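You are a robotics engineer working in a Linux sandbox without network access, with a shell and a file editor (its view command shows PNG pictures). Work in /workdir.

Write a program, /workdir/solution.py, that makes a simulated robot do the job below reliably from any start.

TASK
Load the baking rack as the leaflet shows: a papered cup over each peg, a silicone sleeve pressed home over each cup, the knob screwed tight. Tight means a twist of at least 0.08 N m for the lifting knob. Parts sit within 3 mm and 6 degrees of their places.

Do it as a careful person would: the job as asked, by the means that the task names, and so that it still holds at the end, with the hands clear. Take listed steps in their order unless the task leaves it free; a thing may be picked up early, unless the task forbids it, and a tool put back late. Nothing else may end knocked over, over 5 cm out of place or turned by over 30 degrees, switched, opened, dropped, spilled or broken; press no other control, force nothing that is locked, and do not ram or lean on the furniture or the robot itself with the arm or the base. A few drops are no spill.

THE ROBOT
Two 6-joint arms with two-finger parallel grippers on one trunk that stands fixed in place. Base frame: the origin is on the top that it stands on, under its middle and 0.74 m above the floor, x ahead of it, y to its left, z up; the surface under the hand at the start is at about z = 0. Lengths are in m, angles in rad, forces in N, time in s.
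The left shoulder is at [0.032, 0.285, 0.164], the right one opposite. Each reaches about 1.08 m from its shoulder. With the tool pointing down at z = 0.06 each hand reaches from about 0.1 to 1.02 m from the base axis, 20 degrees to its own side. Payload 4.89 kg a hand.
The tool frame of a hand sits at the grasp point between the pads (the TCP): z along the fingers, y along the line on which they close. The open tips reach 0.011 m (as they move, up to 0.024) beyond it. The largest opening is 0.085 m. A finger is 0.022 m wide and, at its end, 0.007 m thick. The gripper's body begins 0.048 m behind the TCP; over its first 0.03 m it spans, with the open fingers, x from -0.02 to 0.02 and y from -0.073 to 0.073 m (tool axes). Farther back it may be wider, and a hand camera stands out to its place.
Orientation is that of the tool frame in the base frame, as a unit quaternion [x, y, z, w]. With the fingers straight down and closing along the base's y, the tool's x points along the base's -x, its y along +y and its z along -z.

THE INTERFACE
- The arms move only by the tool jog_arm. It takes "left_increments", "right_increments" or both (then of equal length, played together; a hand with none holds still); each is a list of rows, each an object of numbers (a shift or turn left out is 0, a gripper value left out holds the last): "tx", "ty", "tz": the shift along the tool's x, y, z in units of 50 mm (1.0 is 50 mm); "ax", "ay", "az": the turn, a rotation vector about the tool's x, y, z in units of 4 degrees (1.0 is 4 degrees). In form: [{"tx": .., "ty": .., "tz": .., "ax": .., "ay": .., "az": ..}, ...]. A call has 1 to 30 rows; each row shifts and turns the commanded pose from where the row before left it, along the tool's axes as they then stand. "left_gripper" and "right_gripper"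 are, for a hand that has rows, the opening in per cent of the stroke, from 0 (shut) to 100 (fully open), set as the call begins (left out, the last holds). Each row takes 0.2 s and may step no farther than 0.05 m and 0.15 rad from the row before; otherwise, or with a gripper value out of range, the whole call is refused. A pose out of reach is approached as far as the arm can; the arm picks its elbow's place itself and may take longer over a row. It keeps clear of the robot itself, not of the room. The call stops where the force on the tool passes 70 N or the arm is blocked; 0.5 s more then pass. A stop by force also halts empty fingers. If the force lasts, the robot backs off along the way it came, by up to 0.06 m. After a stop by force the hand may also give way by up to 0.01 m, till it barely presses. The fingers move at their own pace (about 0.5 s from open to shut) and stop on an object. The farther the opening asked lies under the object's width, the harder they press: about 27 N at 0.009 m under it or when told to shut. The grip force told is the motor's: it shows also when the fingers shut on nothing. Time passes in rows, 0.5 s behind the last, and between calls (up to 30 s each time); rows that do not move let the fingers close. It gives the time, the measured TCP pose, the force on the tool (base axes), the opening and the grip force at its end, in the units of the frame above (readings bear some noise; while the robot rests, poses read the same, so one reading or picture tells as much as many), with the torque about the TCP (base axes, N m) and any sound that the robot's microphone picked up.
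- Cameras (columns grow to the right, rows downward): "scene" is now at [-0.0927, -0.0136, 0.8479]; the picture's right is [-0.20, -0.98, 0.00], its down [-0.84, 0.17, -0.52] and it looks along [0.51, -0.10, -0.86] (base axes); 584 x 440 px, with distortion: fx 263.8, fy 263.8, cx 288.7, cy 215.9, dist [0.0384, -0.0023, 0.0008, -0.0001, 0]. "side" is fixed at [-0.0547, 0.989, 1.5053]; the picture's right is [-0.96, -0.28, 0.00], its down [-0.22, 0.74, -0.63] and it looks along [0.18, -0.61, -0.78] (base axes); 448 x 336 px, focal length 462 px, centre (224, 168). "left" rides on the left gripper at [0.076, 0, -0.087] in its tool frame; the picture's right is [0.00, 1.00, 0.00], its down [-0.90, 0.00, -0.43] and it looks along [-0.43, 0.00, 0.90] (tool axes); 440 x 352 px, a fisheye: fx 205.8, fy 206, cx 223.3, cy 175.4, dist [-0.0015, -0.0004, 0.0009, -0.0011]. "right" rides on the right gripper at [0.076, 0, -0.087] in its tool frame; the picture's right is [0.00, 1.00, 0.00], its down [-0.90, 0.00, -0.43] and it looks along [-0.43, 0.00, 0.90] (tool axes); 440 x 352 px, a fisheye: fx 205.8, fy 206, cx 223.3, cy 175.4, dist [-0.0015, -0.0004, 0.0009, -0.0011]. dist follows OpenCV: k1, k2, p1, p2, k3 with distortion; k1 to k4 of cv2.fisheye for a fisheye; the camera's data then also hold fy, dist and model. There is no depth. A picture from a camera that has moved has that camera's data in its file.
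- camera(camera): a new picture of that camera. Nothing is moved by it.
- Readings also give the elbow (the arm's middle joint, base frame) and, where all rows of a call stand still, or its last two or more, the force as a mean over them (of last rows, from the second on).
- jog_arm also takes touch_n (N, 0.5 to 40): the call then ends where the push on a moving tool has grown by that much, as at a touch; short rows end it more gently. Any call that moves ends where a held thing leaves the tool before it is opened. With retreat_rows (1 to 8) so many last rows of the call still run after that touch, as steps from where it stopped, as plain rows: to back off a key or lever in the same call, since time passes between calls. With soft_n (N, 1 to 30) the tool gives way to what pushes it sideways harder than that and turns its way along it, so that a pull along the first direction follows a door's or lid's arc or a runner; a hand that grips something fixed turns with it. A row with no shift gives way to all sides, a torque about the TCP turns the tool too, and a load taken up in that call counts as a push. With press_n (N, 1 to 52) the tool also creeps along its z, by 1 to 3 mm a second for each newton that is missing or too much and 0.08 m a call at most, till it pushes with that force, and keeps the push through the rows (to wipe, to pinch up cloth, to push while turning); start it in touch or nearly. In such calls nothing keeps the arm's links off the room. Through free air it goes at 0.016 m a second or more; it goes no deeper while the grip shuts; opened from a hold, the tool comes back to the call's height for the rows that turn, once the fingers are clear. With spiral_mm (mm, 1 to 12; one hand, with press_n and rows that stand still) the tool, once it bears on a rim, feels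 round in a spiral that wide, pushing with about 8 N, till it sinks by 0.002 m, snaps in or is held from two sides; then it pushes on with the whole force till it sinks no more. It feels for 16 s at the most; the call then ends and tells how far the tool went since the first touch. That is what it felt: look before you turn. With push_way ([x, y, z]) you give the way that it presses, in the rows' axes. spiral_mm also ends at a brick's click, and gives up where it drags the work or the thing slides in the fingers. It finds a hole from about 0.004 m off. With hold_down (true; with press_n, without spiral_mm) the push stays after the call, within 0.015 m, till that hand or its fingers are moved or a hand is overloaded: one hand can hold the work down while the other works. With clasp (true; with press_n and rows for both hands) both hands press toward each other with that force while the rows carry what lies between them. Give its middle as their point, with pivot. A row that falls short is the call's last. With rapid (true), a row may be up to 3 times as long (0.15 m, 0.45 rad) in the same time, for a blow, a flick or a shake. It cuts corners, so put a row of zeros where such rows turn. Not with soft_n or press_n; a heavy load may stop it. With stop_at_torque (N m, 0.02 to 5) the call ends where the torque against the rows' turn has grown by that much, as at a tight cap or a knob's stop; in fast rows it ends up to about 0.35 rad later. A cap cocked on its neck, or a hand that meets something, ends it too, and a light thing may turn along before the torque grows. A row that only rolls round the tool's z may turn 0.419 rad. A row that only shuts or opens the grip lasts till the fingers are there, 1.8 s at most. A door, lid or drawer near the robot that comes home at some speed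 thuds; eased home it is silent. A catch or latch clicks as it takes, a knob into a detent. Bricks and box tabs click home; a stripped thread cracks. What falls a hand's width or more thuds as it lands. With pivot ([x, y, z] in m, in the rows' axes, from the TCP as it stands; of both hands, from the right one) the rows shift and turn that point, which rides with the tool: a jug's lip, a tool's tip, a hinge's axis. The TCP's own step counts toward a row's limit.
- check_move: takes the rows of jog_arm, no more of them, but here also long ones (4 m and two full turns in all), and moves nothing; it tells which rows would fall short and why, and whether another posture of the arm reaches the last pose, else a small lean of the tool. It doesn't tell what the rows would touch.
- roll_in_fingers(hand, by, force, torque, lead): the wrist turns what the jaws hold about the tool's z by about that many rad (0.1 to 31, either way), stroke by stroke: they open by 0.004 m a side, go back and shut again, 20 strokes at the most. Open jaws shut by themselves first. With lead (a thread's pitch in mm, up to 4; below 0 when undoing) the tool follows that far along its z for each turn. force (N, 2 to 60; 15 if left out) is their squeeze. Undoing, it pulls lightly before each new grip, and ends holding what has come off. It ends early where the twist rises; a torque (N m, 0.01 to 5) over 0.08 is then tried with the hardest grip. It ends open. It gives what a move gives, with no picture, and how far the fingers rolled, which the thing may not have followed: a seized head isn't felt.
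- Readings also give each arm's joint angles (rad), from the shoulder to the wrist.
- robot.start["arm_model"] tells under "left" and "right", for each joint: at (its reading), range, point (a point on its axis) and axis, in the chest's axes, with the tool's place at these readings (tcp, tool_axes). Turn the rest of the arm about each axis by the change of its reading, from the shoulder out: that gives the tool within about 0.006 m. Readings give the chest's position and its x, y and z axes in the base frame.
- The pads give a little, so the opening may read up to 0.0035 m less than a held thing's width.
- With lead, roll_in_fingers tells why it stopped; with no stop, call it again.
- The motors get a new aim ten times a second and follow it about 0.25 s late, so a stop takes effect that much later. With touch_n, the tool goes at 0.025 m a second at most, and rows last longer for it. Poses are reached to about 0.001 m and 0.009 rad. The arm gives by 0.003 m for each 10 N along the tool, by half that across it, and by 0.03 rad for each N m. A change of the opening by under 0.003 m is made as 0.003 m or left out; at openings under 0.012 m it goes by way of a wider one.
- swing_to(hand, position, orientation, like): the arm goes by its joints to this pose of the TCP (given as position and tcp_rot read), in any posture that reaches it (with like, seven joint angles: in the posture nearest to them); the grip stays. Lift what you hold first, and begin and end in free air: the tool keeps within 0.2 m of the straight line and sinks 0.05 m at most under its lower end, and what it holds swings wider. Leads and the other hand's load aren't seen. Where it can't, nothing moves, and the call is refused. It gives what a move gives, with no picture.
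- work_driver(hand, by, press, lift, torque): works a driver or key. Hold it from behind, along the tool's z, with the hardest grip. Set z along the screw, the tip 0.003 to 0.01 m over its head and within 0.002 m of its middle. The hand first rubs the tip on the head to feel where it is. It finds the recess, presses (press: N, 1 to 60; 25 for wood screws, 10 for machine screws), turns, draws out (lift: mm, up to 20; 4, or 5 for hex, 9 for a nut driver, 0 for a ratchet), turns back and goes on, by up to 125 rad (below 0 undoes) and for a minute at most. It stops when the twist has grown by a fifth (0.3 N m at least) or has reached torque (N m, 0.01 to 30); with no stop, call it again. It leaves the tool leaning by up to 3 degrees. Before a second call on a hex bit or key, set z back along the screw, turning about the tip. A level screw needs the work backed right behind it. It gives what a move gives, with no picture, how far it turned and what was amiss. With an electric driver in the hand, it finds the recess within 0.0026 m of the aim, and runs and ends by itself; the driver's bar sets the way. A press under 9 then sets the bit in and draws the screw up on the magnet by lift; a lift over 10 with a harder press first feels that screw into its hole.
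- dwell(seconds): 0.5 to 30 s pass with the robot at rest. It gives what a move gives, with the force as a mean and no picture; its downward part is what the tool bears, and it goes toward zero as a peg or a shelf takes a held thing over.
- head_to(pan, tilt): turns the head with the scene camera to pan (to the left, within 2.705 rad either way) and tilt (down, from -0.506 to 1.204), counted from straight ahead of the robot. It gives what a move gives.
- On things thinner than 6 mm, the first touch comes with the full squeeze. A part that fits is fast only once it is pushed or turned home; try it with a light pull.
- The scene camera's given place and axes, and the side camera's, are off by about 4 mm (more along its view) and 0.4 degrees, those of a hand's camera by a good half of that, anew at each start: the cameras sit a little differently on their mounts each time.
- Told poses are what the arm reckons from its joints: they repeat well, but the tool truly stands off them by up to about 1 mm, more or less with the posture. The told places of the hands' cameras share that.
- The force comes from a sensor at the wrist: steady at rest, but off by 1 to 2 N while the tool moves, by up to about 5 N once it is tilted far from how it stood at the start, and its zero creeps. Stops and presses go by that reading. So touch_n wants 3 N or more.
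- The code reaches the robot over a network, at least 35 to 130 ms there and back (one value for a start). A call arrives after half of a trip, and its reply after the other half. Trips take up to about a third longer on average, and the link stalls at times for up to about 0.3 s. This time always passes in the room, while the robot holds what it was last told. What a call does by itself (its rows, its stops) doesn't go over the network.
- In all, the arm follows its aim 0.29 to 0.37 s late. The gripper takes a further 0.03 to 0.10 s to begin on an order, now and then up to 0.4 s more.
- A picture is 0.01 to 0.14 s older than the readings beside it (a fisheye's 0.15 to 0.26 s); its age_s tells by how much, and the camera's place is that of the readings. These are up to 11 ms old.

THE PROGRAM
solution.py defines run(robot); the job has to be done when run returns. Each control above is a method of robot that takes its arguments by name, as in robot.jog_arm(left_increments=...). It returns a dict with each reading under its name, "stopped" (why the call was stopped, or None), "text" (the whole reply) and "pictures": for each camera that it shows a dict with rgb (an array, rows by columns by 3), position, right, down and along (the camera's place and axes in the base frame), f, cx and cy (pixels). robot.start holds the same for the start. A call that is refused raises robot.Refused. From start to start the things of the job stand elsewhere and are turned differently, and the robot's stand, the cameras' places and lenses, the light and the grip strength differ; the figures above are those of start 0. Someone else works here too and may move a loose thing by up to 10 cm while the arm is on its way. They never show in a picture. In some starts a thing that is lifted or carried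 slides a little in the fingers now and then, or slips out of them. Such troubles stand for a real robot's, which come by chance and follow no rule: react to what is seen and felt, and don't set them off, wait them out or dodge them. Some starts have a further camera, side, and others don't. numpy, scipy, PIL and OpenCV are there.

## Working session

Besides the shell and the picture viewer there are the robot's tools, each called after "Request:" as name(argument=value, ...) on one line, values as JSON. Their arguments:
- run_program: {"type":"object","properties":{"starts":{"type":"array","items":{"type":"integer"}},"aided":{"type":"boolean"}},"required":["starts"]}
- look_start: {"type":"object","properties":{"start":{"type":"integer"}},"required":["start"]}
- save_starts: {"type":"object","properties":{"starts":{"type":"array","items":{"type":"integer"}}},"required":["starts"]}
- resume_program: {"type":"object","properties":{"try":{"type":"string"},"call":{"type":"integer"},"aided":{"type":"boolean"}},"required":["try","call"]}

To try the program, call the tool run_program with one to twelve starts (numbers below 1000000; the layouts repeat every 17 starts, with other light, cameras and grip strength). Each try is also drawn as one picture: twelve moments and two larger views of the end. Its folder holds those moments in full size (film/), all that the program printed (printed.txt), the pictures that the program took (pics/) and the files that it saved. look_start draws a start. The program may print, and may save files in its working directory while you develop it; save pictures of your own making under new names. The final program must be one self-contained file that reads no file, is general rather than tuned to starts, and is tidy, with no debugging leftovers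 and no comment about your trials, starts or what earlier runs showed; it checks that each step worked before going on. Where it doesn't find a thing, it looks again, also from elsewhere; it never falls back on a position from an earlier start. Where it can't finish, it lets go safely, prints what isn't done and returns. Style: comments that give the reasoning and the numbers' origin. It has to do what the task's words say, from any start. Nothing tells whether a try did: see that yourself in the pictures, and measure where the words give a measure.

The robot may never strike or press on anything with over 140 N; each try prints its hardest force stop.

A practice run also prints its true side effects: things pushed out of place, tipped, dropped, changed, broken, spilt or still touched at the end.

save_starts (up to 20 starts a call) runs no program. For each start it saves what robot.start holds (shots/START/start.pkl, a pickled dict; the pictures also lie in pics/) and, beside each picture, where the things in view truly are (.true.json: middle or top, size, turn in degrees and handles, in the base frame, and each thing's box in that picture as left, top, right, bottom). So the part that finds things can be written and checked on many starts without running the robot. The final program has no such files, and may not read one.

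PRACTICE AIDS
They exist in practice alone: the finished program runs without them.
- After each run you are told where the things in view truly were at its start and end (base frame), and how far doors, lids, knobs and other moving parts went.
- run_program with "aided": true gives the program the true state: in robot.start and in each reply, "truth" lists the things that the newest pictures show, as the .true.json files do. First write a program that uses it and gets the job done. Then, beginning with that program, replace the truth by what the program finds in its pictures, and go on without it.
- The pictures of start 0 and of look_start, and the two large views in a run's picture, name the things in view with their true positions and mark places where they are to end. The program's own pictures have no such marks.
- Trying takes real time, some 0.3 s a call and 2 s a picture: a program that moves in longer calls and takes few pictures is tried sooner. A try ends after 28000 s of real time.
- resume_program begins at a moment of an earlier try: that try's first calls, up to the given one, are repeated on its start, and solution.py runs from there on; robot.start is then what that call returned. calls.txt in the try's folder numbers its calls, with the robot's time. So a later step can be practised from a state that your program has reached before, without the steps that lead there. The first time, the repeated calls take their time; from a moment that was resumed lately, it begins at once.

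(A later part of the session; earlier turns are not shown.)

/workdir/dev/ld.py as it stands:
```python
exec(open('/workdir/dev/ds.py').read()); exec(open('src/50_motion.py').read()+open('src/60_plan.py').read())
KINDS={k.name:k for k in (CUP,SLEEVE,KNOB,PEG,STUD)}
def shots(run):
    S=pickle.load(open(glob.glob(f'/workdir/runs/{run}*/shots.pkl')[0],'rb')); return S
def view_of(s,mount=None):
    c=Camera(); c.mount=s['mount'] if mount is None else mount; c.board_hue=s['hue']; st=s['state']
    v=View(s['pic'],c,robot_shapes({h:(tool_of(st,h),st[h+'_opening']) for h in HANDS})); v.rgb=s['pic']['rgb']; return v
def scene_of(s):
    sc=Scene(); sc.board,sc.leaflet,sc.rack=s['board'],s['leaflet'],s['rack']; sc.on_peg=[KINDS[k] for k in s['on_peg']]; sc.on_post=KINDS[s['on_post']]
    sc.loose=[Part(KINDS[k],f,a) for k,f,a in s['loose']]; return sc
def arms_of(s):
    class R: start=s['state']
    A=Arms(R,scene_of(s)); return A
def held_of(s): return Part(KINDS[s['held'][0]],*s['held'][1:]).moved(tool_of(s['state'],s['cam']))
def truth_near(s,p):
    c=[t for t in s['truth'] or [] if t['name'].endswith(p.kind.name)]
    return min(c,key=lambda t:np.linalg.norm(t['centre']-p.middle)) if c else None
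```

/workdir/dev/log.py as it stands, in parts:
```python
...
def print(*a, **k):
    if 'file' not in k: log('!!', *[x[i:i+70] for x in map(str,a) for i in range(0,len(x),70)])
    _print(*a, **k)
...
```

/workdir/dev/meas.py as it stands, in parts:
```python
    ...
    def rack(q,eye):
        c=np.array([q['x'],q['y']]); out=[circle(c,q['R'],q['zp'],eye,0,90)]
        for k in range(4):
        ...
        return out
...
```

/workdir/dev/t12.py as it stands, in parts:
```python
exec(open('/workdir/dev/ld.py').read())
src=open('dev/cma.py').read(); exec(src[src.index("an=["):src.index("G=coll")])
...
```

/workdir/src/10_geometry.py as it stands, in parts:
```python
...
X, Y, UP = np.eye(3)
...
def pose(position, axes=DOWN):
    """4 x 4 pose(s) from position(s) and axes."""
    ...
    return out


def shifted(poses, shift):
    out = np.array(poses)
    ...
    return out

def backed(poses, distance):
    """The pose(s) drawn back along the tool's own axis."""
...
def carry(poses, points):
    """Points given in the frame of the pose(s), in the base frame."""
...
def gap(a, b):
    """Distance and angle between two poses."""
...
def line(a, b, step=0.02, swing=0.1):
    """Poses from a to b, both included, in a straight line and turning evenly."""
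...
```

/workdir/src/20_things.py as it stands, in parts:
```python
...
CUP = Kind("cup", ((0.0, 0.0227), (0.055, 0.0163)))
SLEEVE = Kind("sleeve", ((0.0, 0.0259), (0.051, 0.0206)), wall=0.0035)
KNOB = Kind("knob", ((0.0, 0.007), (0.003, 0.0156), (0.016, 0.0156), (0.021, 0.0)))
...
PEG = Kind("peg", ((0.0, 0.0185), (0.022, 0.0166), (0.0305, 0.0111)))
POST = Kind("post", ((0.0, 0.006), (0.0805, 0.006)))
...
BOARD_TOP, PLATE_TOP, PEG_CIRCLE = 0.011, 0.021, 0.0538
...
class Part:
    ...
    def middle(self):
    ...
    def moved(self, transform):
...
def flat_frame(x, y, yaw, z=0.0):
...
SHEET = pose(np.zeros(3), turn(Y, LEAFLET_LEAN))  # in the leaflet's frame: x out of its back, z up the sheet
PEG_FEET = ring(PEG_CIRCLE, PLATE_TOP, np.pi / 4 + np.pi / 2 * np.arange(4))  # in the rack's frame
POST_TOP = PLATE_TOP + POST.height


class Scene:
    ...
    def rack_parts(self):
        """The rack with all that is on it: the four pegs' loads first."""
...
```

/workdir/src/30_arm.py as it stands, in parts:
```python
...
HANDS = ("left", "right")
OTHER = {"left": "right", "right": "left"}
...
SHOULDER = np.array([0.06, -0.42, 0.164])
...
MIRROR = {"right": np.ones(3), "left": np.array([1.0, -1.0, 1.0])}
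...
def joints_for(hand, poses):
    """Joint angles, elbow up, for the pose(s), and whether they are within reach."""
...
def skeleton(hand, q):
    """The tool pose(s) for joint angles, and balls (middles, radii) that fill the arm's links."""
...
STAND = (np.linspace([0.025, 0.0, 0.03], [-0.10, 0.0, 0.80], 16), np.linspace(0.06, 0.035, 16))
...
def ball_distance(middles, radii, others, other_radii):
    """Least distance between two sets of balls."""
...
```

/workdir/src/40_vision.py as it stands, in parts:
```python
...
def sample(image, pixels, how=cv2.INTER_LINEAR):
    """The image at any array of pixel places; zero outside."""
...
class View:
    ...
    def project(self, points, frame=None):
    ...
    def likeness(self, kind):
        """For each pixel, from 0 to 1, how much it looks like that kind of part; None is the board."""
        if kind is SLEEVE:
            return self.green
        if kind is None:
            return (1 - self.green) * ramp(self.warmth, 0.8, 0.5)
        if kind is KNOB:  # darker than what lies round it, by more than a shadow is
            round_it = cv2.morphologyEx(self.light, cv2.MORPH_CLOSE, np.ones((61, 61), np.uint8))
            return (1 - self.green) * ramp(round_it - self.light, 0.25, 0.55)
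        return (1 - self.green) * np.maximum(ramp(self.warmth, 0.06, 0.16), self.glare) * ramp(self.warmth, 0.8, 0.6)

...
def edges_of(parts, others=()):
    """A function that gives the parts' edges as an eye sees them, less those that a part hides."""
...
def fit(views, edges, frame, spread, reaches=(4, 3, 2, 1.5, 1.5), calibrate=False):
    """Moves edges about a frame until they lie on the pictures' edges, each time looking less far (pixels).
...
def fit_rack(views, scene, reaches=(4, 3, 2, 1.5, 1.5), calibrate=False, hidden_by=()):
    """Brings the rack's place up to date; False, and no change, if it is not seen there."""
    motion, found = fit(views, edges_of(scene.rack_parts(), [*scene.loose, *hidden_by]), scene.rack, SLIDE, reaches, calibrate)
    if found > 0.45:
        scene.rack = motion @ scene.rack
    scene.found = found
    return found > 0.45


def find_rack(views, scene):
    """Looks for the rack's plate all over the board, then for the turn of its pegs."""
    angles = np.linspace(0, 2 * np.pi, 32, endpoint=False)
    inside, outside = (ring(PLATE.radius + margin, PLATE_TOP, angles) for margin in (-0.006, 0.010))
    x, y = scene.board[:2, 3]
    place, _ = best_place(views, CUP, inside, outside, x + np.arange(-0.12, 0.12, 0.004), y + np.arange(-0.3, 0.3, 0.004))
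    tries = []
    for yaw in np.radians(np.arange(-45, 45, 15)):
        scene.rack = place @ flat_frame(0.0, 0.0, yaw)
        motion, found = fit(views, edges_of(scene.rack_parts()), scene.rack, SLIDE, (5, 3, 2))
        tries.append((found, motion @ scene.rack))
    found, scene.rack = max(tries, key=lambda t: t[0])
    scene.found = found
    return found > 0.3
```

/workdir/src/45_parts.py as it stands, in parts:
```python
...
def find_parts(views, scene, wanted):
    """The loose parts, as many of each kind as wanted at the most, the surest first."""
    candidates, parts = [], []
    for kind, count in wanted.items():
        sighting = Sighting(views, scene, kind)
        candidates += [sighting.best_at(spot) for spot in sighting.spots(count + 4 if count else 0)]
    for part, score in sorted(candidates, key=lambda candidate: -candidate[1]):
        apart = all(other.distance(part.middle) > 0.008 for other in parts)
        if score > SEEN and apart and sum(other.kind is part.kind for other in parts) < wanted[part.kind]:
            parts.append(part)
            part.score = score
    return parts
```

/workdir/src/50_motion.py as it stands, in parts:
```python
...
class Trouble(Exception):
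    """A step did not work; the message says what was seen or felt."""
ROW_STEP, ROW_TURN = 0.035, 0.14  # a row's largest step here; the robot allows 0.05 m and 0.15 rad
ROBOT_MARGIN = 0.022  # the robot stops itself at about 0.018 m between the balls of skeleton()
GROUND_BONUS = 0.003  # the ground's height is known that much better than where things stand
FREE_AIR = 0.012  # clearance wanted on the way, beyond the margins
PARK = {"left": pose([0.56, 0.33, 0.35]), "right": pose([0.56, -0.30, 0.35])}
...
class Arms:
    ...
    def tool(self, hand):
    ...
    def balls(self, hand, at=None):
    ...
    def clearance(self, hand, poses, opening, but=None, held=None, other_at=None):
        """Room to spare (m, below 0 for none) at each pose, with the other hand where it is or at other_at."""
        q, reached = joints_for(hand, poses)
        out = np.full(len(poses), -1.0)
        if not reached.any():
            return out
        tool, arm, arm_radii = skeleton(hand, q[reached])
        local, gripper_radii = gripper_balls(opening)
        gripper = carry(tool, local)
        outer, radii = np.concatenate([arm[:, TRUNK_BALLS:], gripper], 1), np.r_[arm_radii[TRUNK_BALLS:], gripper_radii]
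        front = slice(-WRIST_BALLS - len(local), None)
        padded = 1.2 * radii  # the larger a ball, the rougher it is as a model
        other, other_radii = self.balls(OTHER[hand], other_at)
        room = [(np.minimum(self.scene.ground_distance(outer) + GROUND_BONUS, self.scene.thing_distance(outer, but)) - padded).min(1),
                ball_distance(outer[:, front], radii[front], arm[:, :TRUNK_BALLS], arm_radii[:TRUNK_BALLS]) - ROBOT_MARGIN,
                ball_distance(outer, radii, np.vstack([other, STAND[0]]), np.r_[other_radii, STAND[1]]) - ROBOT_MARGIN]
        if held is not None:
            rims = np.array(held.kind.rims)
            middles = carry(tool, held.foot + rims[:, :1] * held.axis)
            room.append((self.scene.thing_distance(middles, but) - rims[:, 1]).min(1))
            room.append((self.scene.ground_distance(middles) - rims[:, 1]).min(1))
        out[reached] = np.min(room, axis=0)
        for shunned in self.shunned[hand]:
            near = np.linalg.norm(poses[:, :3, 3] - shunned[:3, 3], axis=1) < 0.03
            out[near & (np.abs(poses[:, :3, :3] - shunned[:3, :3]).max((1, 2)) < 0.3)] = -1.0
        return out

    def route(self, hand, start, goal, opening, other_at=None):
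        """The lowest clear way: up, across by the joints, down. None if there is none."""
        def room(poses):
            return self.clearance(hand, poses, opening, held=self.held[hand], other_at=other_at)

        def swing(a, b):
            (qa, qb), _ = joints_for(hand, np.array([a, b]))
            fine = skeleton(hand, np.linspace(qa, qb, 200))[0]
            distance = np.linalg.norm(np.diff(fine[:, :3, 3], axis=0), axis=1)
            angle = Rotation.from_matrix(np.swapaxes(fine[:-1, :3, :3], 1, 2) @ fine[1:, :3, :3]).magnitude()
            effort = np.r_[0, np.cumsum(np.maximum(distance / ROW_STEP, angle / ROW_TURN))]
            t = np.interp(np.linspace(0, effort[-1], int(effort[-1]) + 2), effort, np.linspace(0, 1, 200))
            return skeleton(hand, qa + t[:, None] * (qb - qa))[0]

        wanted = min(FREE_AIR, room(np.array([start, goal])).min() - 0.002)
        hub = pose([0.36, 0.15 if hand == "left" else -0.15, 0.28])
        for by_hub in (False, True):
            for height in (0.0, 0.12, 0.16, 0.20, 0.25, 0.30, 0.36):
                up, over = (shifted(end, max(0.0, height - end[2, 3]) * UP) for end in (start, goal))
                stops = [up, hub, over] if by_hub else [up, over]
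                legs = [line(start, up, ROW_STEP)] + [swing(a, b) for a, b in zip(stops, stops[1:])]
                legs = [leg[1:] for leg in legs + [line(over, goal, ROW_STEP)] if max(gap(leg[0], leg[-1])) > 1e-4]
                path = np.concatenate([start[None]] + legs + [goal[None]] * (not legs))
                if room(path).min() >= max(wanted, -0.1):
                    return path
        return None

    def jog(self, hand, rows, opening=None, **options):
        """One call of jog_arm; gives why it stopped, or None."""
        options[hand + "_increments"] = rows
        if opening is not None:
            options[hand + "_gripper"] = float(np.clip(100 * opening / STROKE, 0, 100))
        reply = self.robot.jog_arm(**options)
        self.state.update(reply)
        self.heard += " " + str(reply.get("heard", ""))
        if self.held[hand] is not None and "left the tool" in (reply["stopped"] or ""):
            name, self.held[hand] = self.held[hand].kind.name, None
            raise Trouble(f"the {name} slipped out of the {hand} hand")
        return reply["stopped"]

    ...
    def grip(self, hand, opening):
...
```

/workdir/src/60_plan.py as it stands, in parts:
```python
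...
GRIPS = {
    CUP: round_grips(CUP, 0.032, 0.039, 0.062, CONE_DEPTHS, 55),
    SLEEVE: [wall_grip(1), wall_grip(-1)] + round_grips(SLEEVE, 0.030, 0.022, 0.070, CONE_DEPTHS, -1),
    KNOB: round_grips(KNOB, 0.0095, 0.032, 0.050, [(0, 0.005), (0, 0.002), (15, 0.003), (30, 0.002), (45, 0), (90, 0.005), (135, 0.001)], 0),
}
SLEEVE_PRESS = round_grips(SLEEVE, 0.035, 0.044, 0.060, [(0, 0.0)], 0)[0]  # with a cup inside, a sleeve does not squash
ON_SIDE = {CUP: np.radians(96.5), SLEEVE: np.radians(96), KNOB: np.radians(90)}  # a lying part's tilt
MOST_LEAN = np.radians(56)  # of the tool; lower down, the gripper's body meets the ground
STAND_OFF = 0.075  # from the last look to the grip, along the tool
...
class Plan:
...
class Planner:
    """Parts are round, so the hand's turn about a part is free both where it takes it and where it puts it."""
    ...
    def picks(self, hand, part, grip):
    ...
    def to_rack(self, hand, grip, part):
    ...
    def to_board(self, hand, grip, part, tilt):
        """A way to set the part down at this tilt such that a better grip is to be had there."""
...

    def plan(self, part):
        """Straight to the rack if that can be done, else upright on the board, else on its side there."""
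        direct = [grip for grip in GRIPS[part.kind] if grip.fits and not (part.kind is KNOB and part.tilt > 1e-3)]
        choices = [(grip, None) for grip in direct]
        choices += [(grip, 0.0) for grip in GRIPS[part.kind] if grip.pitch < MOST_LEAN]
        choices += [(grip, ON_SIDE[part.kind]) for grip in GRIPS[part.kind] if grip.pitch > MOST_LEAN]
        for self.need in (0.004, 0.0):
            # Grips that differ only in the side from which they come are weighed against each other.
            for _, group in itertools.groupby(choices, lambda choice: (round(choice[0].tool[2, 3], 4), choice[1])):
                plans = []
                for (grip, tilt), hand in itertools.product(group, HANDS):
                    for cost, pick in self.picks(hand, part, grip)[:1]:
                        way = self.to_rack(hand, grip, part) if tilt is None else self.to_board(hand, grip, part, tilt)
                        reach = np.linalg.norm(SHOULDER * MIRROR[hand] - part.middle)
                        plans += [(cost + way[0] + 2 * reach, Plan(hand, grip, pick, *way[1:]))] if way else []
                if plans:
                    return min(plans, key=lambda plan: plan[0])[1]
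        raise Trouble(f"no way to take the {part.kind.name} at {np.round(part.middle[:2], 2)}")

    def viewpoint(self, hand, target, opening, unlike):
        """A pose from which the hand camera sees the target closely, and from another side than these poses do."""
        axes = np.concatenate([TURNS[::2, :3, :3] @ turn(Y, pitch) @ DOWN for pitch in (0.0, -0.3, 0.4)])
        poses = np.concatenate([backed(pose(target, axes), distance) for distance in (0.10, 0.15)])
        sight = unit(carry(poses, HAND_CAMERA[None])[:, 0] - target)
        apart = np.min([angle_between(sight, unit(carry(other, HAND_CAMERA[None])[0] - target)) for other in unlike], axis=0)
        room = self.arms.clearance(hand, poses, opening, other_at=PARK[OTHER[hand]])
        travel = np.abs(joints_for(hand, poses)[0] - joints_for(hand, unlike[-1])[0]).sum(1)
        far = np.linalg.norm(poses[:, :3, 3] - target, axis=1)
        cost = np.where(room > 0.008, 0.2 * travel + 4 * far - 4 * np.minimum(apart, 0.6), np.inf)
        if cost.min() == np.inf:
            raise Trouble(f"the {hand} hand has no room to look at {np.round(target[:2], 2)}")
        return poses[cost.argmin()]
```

```bash
cd /workdir && tail -32 runs/007_start4/solution.py; tail -12 runs/007_start4/printed.txt | cut -c1-260; cut -c1-150 runs/010_start0/log.txt | head -60
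```

```text
    b.go(h,c+[0.078],R)
    for g in (0.047,0.043,0.039):
        r=b.jog(h,[{}],g); print(g,b.last[h+'_opening'],b.last[h+'_grip_force']); extra(r)
    tr(b,b.shot(h,'gripped'))
    r=b.jog(h,[{}]*8,press_n=22); extra(r); print(b.pose(h)[0],r['stopped'],r[h+'_contact_force'],b.last[h+'_opening'],b.last[h+'_grip_force'])
    tr(b,b.shot(h,'pressed'))
    b.jog(h,[{}],0.06)
    b.go(h,c+[0.17],R); tr(b,b.shot(h,'placed'))
    k=[0.342,-0.136]
    b.go(h,k+[0.17],DOWN)
    b.go(h,k+[0.038],DOWN)
    b.jog(h,[{}],0.0); print(b.last[h+'_opening'],b.last[h+'_grip_force'])
    b.go(h,k+[0.17],DOWN)
    R0=rz(2.2)@DOWN
    b.go(h,[0.31,0,0.145],R0); print(b.last[h+'_joint angles'])
    b.go(h,[0.31,0,0.12],R0,step=0.002,touch_n=4)
    tr(b,b.shot(h,'touch'),('knob','rack'))
    for i in range(12):
        r=b.jog(h,[{'az':4.0}]*14,press_n=12,stop_at_torque=0.12); extra(r)
        print(i,r['time'],b.pose(h)[0],r['stopped'],r[h+'_contact_force'],r[h+'_torque'],b.last[h+'_opening'],b.last[h+'_joint angles'][6])
        tr(b,b.shot(h,'rolled'),('knob','rack'))
        if r['stopped']: break
        b.jog(h,[{}],0.045)
        p,Q=b.pose(h); w=Rot.from_matrix(Q.T@R0).as_rotvec()
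        b.jog(h,[{'az':-5.6}]*10); 
        b.jog(h,[{}],0.0)
    for i in range(3):
        r=b.jog(h,[{'az':0.3}]*20,press_n=20,stop_at_torque=0.15); extra(r)
        print(i,r['time'],b.pose(h)[0],r['stopped'],r[h+'_contact_force'],r[h+'_torque'],b.last[h+'_opening'],b.last[h+'_joint angles'][6])
        tr(b,b.shot(h,'rolled'),('knob','rack'))
        if r['stopped']: break
    b.save()
6 119.9 [0.3102 0.0003 0.1021] None [-2.3, -3.0, 11.7] [-0.02, 0.11, 0.01] 0.0314 2.464
   T [('knob', [0.31, 0.0, 0.113], -125.0, 0, [0.103, 0.124]), ('rack', [0.31, 0.0, 0.061], -90.0, 0, [0.011, 0.111])]
7 128.7 [ 0.3102 -0.0002  0.0889] None [-4.6, -4.3, 12.5] [0.06, -0.24, 0.04] 0.03 2.466
   T [('knob', [0.31, 0.0, 0.113], 8.0, 0, [0.102, 0.123]), ('rack', [0.31, 0.0, 0.061], -90.0, 0, [0.011, 0.111])]
8 138.4 [0.3101 0.0005 0.0841] None [-2.1, -2.6, 10.5] [0.15, -0.03, 0.02] 0.0297 2.466
   T [('knob', [0.31, 0.0, 0.112], 144.0, 0, [0.101, 0.123]), ('rack', [0.31, 0.0, 0.061], -90.0, 0, [0.011, 0.111])]
   X {'stopped in row 10 (right hand)': 'the torque grew by the amount asked; the commanded pose is now the measured one'}
9 148.0 [0.3101 0.0002 0.08  ] stopped in row 10 (right hand): the torque grew by the amount asked; the commanded pose is now the measured one [0.5, 0.4, -0.4] [0.02, 0.03, -0.13] 0.0333 0.742
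   T [('knob', [0.31, 0.0, 0.112], 18.0, 0, [0.101, 0.122]), ('rack', [0.31, 0.0, 0.061], -90.0, 0, [0.011, 0.111])]
   X {'stopped in row 4 (right hand)': 'the torque grew by the amount asked; the commanded pose is now the measured one'}
0 150.1 [0.3103 0.0003 0.08  ] stopped in row 4 (right hand): the torque grew by the amount asked; the commanded pose is now the measured one [-0.6, -1.1, 0.6] [0.15, -0.09, -0.11] 0.0333 0.806
   T [('knob', [0.31, 0.0, 0.112], 15.0, 0, [0.101, 0.122]), ('rack', [0.31, 0.0, 0.061], -90.0, 0, [0.011, 0.111])]
24s c17 p5 mount left [-0.0008 0.0004 -0.0016] [0.3095 0.0001] 0.7269
47s c33 p10 mount right [0.0004 0.0016 0.0028] [0.3106 -0.0006] 0.8226
47s c33 p10 parts [<cup [174, 187, 34] 16d 0.85> <cup [206, 290, 39] 0d 0.83> <sleeve [447, -269, 32] 18d 0.81> <cup [337, 241, 39] 0d 0.78> <knob [23
72s c40 p12 close <cup [337, 241, 39] 0d 0.00> 0.7808 [0.909] [1]
72s c40 p12 plan left 0 0
78s c43 p12 grip left cup 0 0.0391 None
83s c47 p13 held 0.7203 [-0.0021 -0.0001 -0.0018] 3.998 0.0391
83s c47 p13 rack [0.3096 -0.0001] -0.1672 0.6267
89s c50 p13 lower 0.0022 True [0 0.3 1.5]
107s c59 p15 close <cup [206, 289, 38] 0d 0.00> 0.8681 [0.871] [0.6782]
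107s c59 p15 plan right 0 1
112s c63 p15 !! Looking again: the right hand ended 26 mm from its goal (None).
131s c76 p19 parts [<cup [173, 188, 34] 16d 0.87> <knob [232, -348, 10] 0d 0.80> <cup [350, 322, 38] 0d 0.79> <sleeve [448, -269, 31] 17d 0.75> <cup [
146s c83 p21 parts [<cup [173, 188, 34] 15d 0.86> <cup [206, 290, 39] 0d 0.79> <sleeve [448, -269, 31] 16d 0.78> <knob [232, -348, 10] 0d 0.77> <cup [
164s c89 p23 close <cup [206, 289, 39] 0d 0.00> 0.8663 [0.8663] [0.6547]
164s c89 p23 plan right 0 1
168s c93 p23 !! Looking again: the right hand ended 53 mm from its goal (None).
187s c106 p27 parts [<cup [173, 188, 33] 15d 0.86> <knob [232, -347, 13] 17d 0.80> <cup [350, 322, 39] 0d 0.78> <sleeve [447, -269, 31] 17d 0.75> <sle
204s c113 p29 parts [<cup [173, 188, 34] 15d 0.85> <cup [206, 290, 39] 0d 0.81> <cup [350, 322, 38] 0d 0.79> <knob [232, -347, 13] 15d 0.78> <sleeve [
222s c119 p31 close <cup [206, 289, 39] 0d 0.00> 0.8666 [0.8677] [0.6795]
222s c119 p31 plan right 0 1
226s c123 p31 !! Looking again: the right hand ended 60 mm from its goal (None).
246s c136 p35 parts [<cup [173, 188, 34] 16d 0.87> <cup [351, 322, 38] 0d 0.83> <knob [232, -347, 13] 16d 0.82> <sleeve [448, -269, 31] 18d 0.75> <cup
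262s c143 p37 parts [<cup [173, 188, 34] 15d 0.86> <cup [350, 322, 38] 0d 0.81> <cup [206, 290, 39] 0d 0.81> <knob [232, -347, 12] 12d 0.79> <sleeve [
282s c150 p39 close <cup [206, 290, 39] 0d 0.00> 0.8344 [0.8769] [0.8983]
282s c150 p39 plan left 15 1
287s c153 p39 grip left cup 15 0.0388 None
289s c154 p39 !! Looking again: the cup slipped out of the left hand.
306s c167 p43 parts [<cup [173, 188, 34] 15d 0.86> <cup [350, 322, 39] 0d 0.81> <knob [232, -347, 13] 16d 0.80> <sleeve [448, -269, 31] 18d 0.76> <sle
322s c174 p45 parts [<cup [173, 188, 34] 15d 0.85> <cup [205, 291, 39] 0d 0.81> <cup [350, 322, 39] 0d 0.80> <knob [232, -347, 13] 14d 0.79> <sleeve [
336s c180 p47 close <cup [205, 290, 39] 0d 0.00> 0.847 [0.8767] [0.8909]
336s c180 p47 plan left 15 1
341s c183 p47 grip left cup 15 0.0388 None
347s c187 p48 held 0.6468 [-0.001 0 0.0017] 1.295 0.0388
347s c187 p48 rack [0.3095 0.0004] 0.2603 0.5527
354s c190 p48 lower 0.0013 True [2.9 -1.2 0.2]
365s c198 p50 close <cup [349, 321, 39] 0d 0.00> 0.8199 [0.8714] [1]
365s c198 p50 plan left 0 3
370s c201 p50 grip left cup 0 0.0388 None
377s c205 p51 held 0.7655 [-0.002 0 0.002] 1.2 0.0388
377s c205 p51 rack [0.3098 0.0003] -0.0125 0.6893
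384s c208 p51 lower -0.0024 True [0.2 -0.7 1]
397s c216 p53 close <cup [173, 188, 33] 15d 0.00> 0.717 [0.6841] [0.9417]
397s c216 p53 plan left 15 2
403s c219 p53 grip left cup 15 0.0388 None
410s c223 p54 held 0.5506 [0.0025 0.0001 0.0008] 2.471 0.0388
410s c223 p54 rack [0.3093 -0.0002] 0.0571 0.6918
415s c226 p54 lower 0.0046 True [0 1.4 0.4]
426s c234 p56 close <sleeve [239, -150, 37] 0d 0.00> 0.8714 [0.8439] [0.9952]
426s c234 p56 plan left 5.6 2
430s c237 p56 grip left sleeve 5.6 0.0061 None
435s c241 p57 held 0.8144 [-0.0004 0.0003 -0.001] 1.565 0.0061
435s c241 p57 rack [0.3093 -0.0002] -0.1945 0.7382
442s c244 p57 lower 0.0004 True [0.4 0.1 1.4]
446s c249 p58 rack [0.3094 -0.0004] 0.8104 [<sleeve [272, -39, 47] 1d 0.00> 0.3113]
452s c252 p58 grip left sleeve 0 0.0441 None
454s c253 p58 press 22        snap -0.0002
468s c262 p60 close <sleeve [453, -87, 25] 0d 0.00> 0.8775 [0.738] [0.997]
468s c262 p60 plan right 5.6 3
473s c265 p60 grip right sleeve 5.6 0.0065 None
```

```bash
cd /workdir && python - <<'E'
exec(open('dev/ld.py').read())
S=shots('010')
best=[]
for k,s in enumerate(S):
    if s['leaflet'] is None: continue
    v=view_of(s); sc=scene_of(s)
    gy,gz=np.meshgrid(np.linspace(.21,-.21,840),np.linspace(.282,0,564))
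    pts=carry(sc.leaflet@SHEET,np.stack([0*gy,gy,gz],-1).reshape(-1,3)).reshape(564,840,3)
    px=v.project(pts[::10,::10]); fr=sample(v.free,px)
    res=np.linalg.norm(px[:,1:]-px[:,:-1],axis=-1)[:-1]*np.linalg.norm(px[1:]-px[:-1],axis=-1)[:,:-1]
    best.append(((fr[:-1,:-1]*np.sqrt(res)).mean(),k,pts))
best.sort(key=lambda b:-b[0]); print([(round(b[0],2),b[1]) for b in best[:6]])
acc=np.zeros((564,840,3)); top=np.zeros((564,840))
for sc_,k,pts in best[:25]:
    v=view_of(S[k]); px=v.project(pts); fr=sample(v.free,px)
    res=np.zeros((564,840)); res[:-1,:-1]=np.linalg.norm(px[:,1:]-px[:,:-1],axis=-1)[:-1]*np.linalg.norm(px[1:]-px[:-1],axis=-1)[:,:-1]
    res*=fr>.99; im=sample(v.rgb,px,cv2.INTER_CUBIC); m=res>top; acc[m]=im[m]; top[m]=res[m]
cv2.imwrite('v/a.png',acc[...,::-1].astype(np.uint8))
E
```

```text
[(np.float64(1.09), 58), (np.float64(1.08), 4), (np.float64(1.01), 67), (np.float64(1.0), 59), (np.float64(0.97), 66), (np.float64(0.88), 2)]
```

View /workdir/v/a.png

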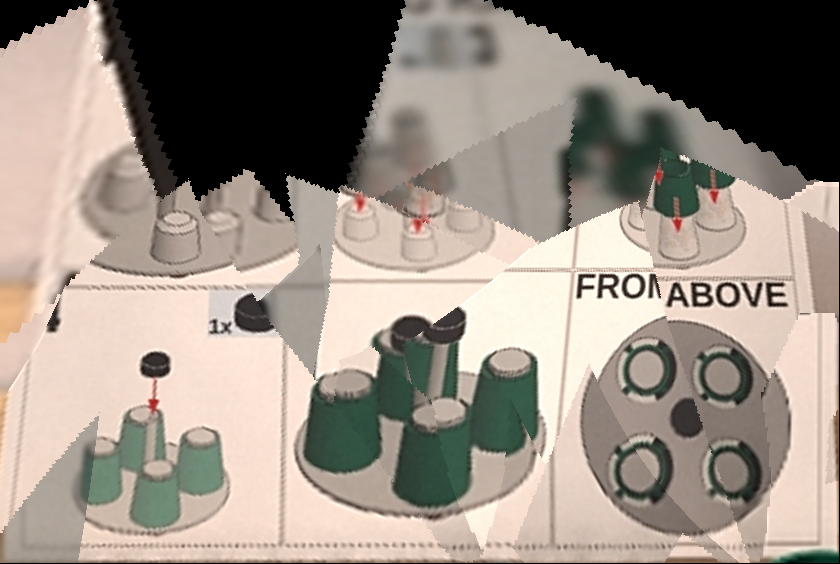

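```bash
cd /workdir && cat > dev/t13.py <<'E'
exec(open('/workdir/dev/ld.py').read())
S=shots('010')
def share(views,sc,seat,kind):
    parts=sc.rack_parts(); p=Part(kind,parts[seat].foot,UP); others=parts[:seat]+parts[seat+1:5]+[parts[5]]
    e=edges_of([p],others)
    n=sum((sample(v.free,v.project(e(v.eye)[0]))>.99).sum() for v in views)
    m,f=fit(views,e,p.frame,np.array([.001,.001,.001,.02,.02,1e-6]),(2,1.5))
    return f,n
import collections
res=collections.defaultdict(list)
for k,s in enumerate(S):
    if s['rack'] is None or k<10 or s['held']: continue
    v=view_of(s); sc=scene_of(s); d=np.linalg.norm(v.eye-sc.rack[:3,3])
    if d>.36: continue
    for seat in range(4):
        r=[share([v],sc,seat,K) for K in (PEG,CUP,SLEEVE)]
        if min(n for f,n in r)<30: continue
        res[s['on_peg'][seat]].append([f for f,n in r]+[d,k])
for k,r in res.items():
    r=np.array(r); print(k,len(r),'mean',r.mean(0)[:3].round(2),'min',r.min(0)[:3].round(2),'max',r.max(0)[:3].round(2))
    i=['peg','cup','sleeve'].index(k); print(r[r[:,:3].argmax(1)!=i].round(2))
# route
s=S[70]; A=arms_of(s); P=Planner(A,A.scene); A.scene.on_peg=[SLEEVE]*4
knob=[p for p in A.scene.loose if p.kind is KNOB][0]; print(knob.middle,np.degrees(knob.tilt))
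pl=P.plan(knob); before=backed(pl.pick,STAND_OFF); vp=P.viewpoint(pl.hand,knob.middle,pl.grip.opening,[before]); print(pl.hand,vp,joints_for(pl.hand,vp),joints_for(pl.hand,A.tool('right')))
print(A.clearance(pl.hand,np.array([shifted(vp,h*UP) for h in np.arange(0,.25,.03)]),.06))
print(A.route(pl.hand,A.tool(pl.hand),vp,.06) is None)
E
python dev/t13.py
```

```text
peg 2 mean [0.6  0.05 0.09] min [0.5  0.04 0.04] max [0.7  0.06 0.13]
[]
cup 16 mean [0.14 0.84 0.22] min [0.06 0.74 0.14] max [0.25 0.96 0.3 ]
[]
sleeve 11 mean [0.16 0.41 0.92] min [0.03 0.27 0.83] max [0.29 0.55 0.99]
[]
[ 0.2321 -0.3471  0.0126] 13.8291699315314
right [[ 0.      1.     -0.      0.2321]
 [ 0.9553 -0.     -0.2955 -0.3175]
 [-0.2955  0.     -0.9553  0.1082]
 [ 0.      0.      0.      1.    ]] (array([ 0.2114, -0.6379,  2.6279,  1.9253,  1.8639,  1.7917]), np.True_) (array([-0.1609, -0.5721,  2.0935,  1.5237,  1.5725, -0.1609]), np.True_)
[0.0115 0.0081 0.0061 0.0049 0.0044 0.0045 0.0049 0.0058 0.007 ]
False
```

```bash
cd /workdir && python - <<'E'
import re
def sub(f,a,b,n=1):
    s=open(f).read(); assert s.count(a)>=1,(f,a); open(f,'w').write(s.replace(a,b) if n==0 else s.replace(a,b,n))
m='src/50_motion.py'
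sub(m,'''ROBOT_MARGIN = 0.022  # the robot stops itself at about 0.018 m between the balls of skeleton()
''','''# The robot keeps clear of itself by stopping short; these gaps between the balls of skeleton() avoid that.
OWN_ARM_GAP, OTHER_ARM_GAP, STAND_GAP = 0.022, 0.045, 0.010
''')
sub(m,'''        other, other_radii = self.balls(OTHER[hand], other_at)
''','')
sub(m,''' - ROBOT_MARGIN,
                ball_distance(outer, radii, np.vstack([other, STAND[0]]), np.r_[other_radii, STAND[1]]) - ROBOT_MARGIN]''',''' - OWN_ARM_GAP,
                ball_distance(outer, radii, *self.balls(OTHER[hand], other_at)) - OTHER_ARM_GAP,
                ball_distance(outer, radii, *STAND) - STAND_GAP]''')
s=open(m).read()
a=s.index('        wanted = min(FREE_AIR'); b=s.index('    def jog(')
s=s[:a]+'''        at_ends, tight = max(room(np.array([start, goal])).min(), -0.1) - 0.002, []
        hub = pose([0.36, 0.15 if hand == "left" else -0.15, 0.28])
        for by_hub, height in itertools.product((False, True), (0.0, 0.12, 0.16, 0.20, 0.25, 0.30, 0.36)):
            up, over = (shifted(end, max(0.0, height - end[2, 3]) * UP) for end in (start, goal))
            stops = [up, hub, over] if by_hub else [up, over]
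            legs = [line(start, up, ROW_STEP)] + [swing(a, b) for a, b in zip(stops, stops[1:])]
            legs = [leg[1:] for leg in legs + [line(over, goal, ROW_STEP)] if max(gap(leg[0], leg[-1])) > 1e-4]
            path = np.concatenate([start[None]] + legs + [goal[None]] * (not legs))
            least = room(path).min()
            if least >= min(FREE_AIR, at_ends):
                return path
            if least >= min(0.0, at_ends):
                tight.append((least, path))
        return max(tight, key=lambda way: way[0])[1] if tight else None

'''+s[b:]
s=s.replace('"""The lowest clear way: up, across by the joints, down. None if there is none."""','"""The lowest way with room to spare, else the roomiest: up, across by the joints, down. None if none is clear."""')
open(m,'w').write(s)

v='src/40_vision.py'
sub(v,'''        if kind is SLEEVE:
            return self.green
''','''        if kind is SLEEVE:  # seen from above it is a ring
            return np.maximum(self.green, ndimage.binary_fill_holes(self.green > 0.5) & (self.green <= 0.5))
''')
sub(v,'''    scene.found = found
    return found > 0.45''','''    log("fit_rack", found, scene.rack[:2, 3])
    return found > 0.45''')
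sub(v,'''    scene.found = found
    return found > 0.3''','''    return found > 0.3


def seated(views, scene, seat, kind, rise=0.001):
    """How well a thing of this kind at a seat of the rack, give or take that rise, explains the edges there
    (0.7 to 0.95 for the right kind, under 0.55 for a wrong one), and the thing as fitted."""
    others = scene.rack_parts()[:-1]
    part = Part(kind, others.pop(seat).foot, UP)
    spread = np.array([0.001, 0.001, rise, 0.02, 0.02, 1e-6])
    motion, found = fit(views, edges_of([part], others), part.frame, spread, (2, 1.5) if rise < 0.002 else (8, 5, 3, 2, 1.5))
    return found, part.moved(motion)''')
sub('src/45_parts.py','''            part.score = score
''','')

p='src/60_plan.py'
s=open(p).read()
a=s.index('    def plan(self, part):'); b=s.index('    def viewpoint(')
s=s[:a]+'''    def plan(self, part):
        """Straight to the rack if that can be done, else upright on the board, else on its side there."""
        grips = GRIPS[part.kind]
        choices = [(grip, None) for grip in grips if grip.fits and not (part.kind is KNOB and part.tilt > 1e-3)]
        choices += [(grip, 0.0) for grip in grips if grip.pitch < MOST_LEAN]
        choices += [(grip, ON_SIDE[part.kind]) for grip in grips if grip.pitch > MOST_LEAN]
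        for self.need in (0.004, 0.0):
            # Grips that are about as good, and serve the same end, are weighed against each other.
            for _, group in itertools.groupby(choices, lambda choice: (choice[0].fits, choice[0].pitch // 0.6, choice[1])):
                plans = []
                for (grip, tilt), hand in itertools.product(group, HANDS):
                    for cost, pick in self.picks(hand, part, grip)[:1]:
                        way = self.to_rack(hand, grip, part) if tilt is None else self.to_board(hand, grip, part, tilt)
                        cost += 2 * np.linalg.norm(SHOULDER * MIRROR[hand] - part.middle) + 0.2 * grips.index(grip)
                        plans += [(cost + way[0], Plan(hand, grip, pick, *way[1:]))] if way else []
                if plans:
                    return min(plans, key=lambda plan: plan[0])[1]
        raise Trouble(f"no way to take the {part.kind.name} at {np.round(part.middle[:2], 2)}")

    def sweep(self, hand, at):
        """The longest clear clockwise roll of the wrist with the tool at this place on the knob: its first pose and its angle."""
        step = 0.1
        rolls = np.arange(-2.8, 2.81, step) - MIRROR[hand][1] * joints_for(hand, at)[0][5]
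        poses = at @ flat_frame(0.0, 0.0, rolls)
        clear = self.arms.clearance(hand, poses, KNOB_TURN.opening, self.scene.rack_parts()[POST_SEAT], other_at=PARK[OTHER[hand]]) > 0.002
        runs = [list(run) for free, run in itertools.groupby(range(len(poses)), clear.__getitem__) if free]
        longest = max(runs, key=len, default=[])
        if len(longest) < 10:
            raise Trouble(f"the {hand} hand has no room to turn the knob")
        return poses[longest[0]], step * (len(longest) - 1)

'''+s[b:]
s=s.replace("0.2 * grips.index(grip)","0.2 * grip.tool[2, 3] / grips[0].tool[2, 3] * 0")
s=s.replace(" + 0.2 * grip.tool[2, 3] / grips[0].tool[2, 3] * 0"," + 0.5 * grip.pitch + 50 * grip.tool[2, 3] * (part.kind is KNOB)")
s=s.replace('''ON_SIDE = {''','''KNOB_TURN = GRIPS[KNOB][0]
ON_SIDE = {''')
open(p,'w').write(s)
sub('src/20_things.py','''POST_TOP = PLATE_TOP + POST.height
''','''POST_TOP = PLATE_TOP + POST.height
POST_SEAT = 4  # the seats of the rack are its four pegs and the post
''')
E
sed -n '/def plan(self/,/raise Trouble/p' src/60_plan.py
```

```text
    def plan(self, part):
        """Straight to the rack if that can be done, else upright on the board, else on its side there."""
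        grips = GRIPS[part.kind]
        choices = [(grip, None) for grip in grips if grip.fits and not (part.kind is KNOB and part.tilt > 1e-3)]
        choices += [(grip, 0.0) for grip in grips if grip.pitch < MOST_LEAN]
        choices += [(grip, ON_SIDE[part.kind]) for grip in grips if grip.pitch > MOST_LEAN]
        for self.need in (0.004, 0.0):
            # Grips that are about as good, and serve the same end, are weighed against each other.
            for _, group in itertools.groupby(choices, lambda choice: (choice[0].fits, choice[0].pitch // 0.6, choice[1])):
                plans = []
                for (grip, tilt), hand in itertools.product(group, HANDS):
                    for cost, pick in self.picks(hand, part, grip)[:1]:
                        way = self.to_rack(hand, grip, part) if tilt is None else self.to_board(hand, grip, part, tilt)
                        cost += 2 * np.linalg.norm(SHOULDER * MIRROR[hand] - part.middle) + 0.5 * grip.pitch + 50 * grip.tool[2, 3] * (part.kind is KNOB)
                        plans += [(cost + way[0], Plan(hand, grip, pick, *way[1:]))] if way else []
                if plans:
                    return min(plans, key=lambda plan: plan[0])[1]
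        raise Trouble(f"no way to take the {part.kind.name} at {np.round(part.middle[:2], 2)}")
```

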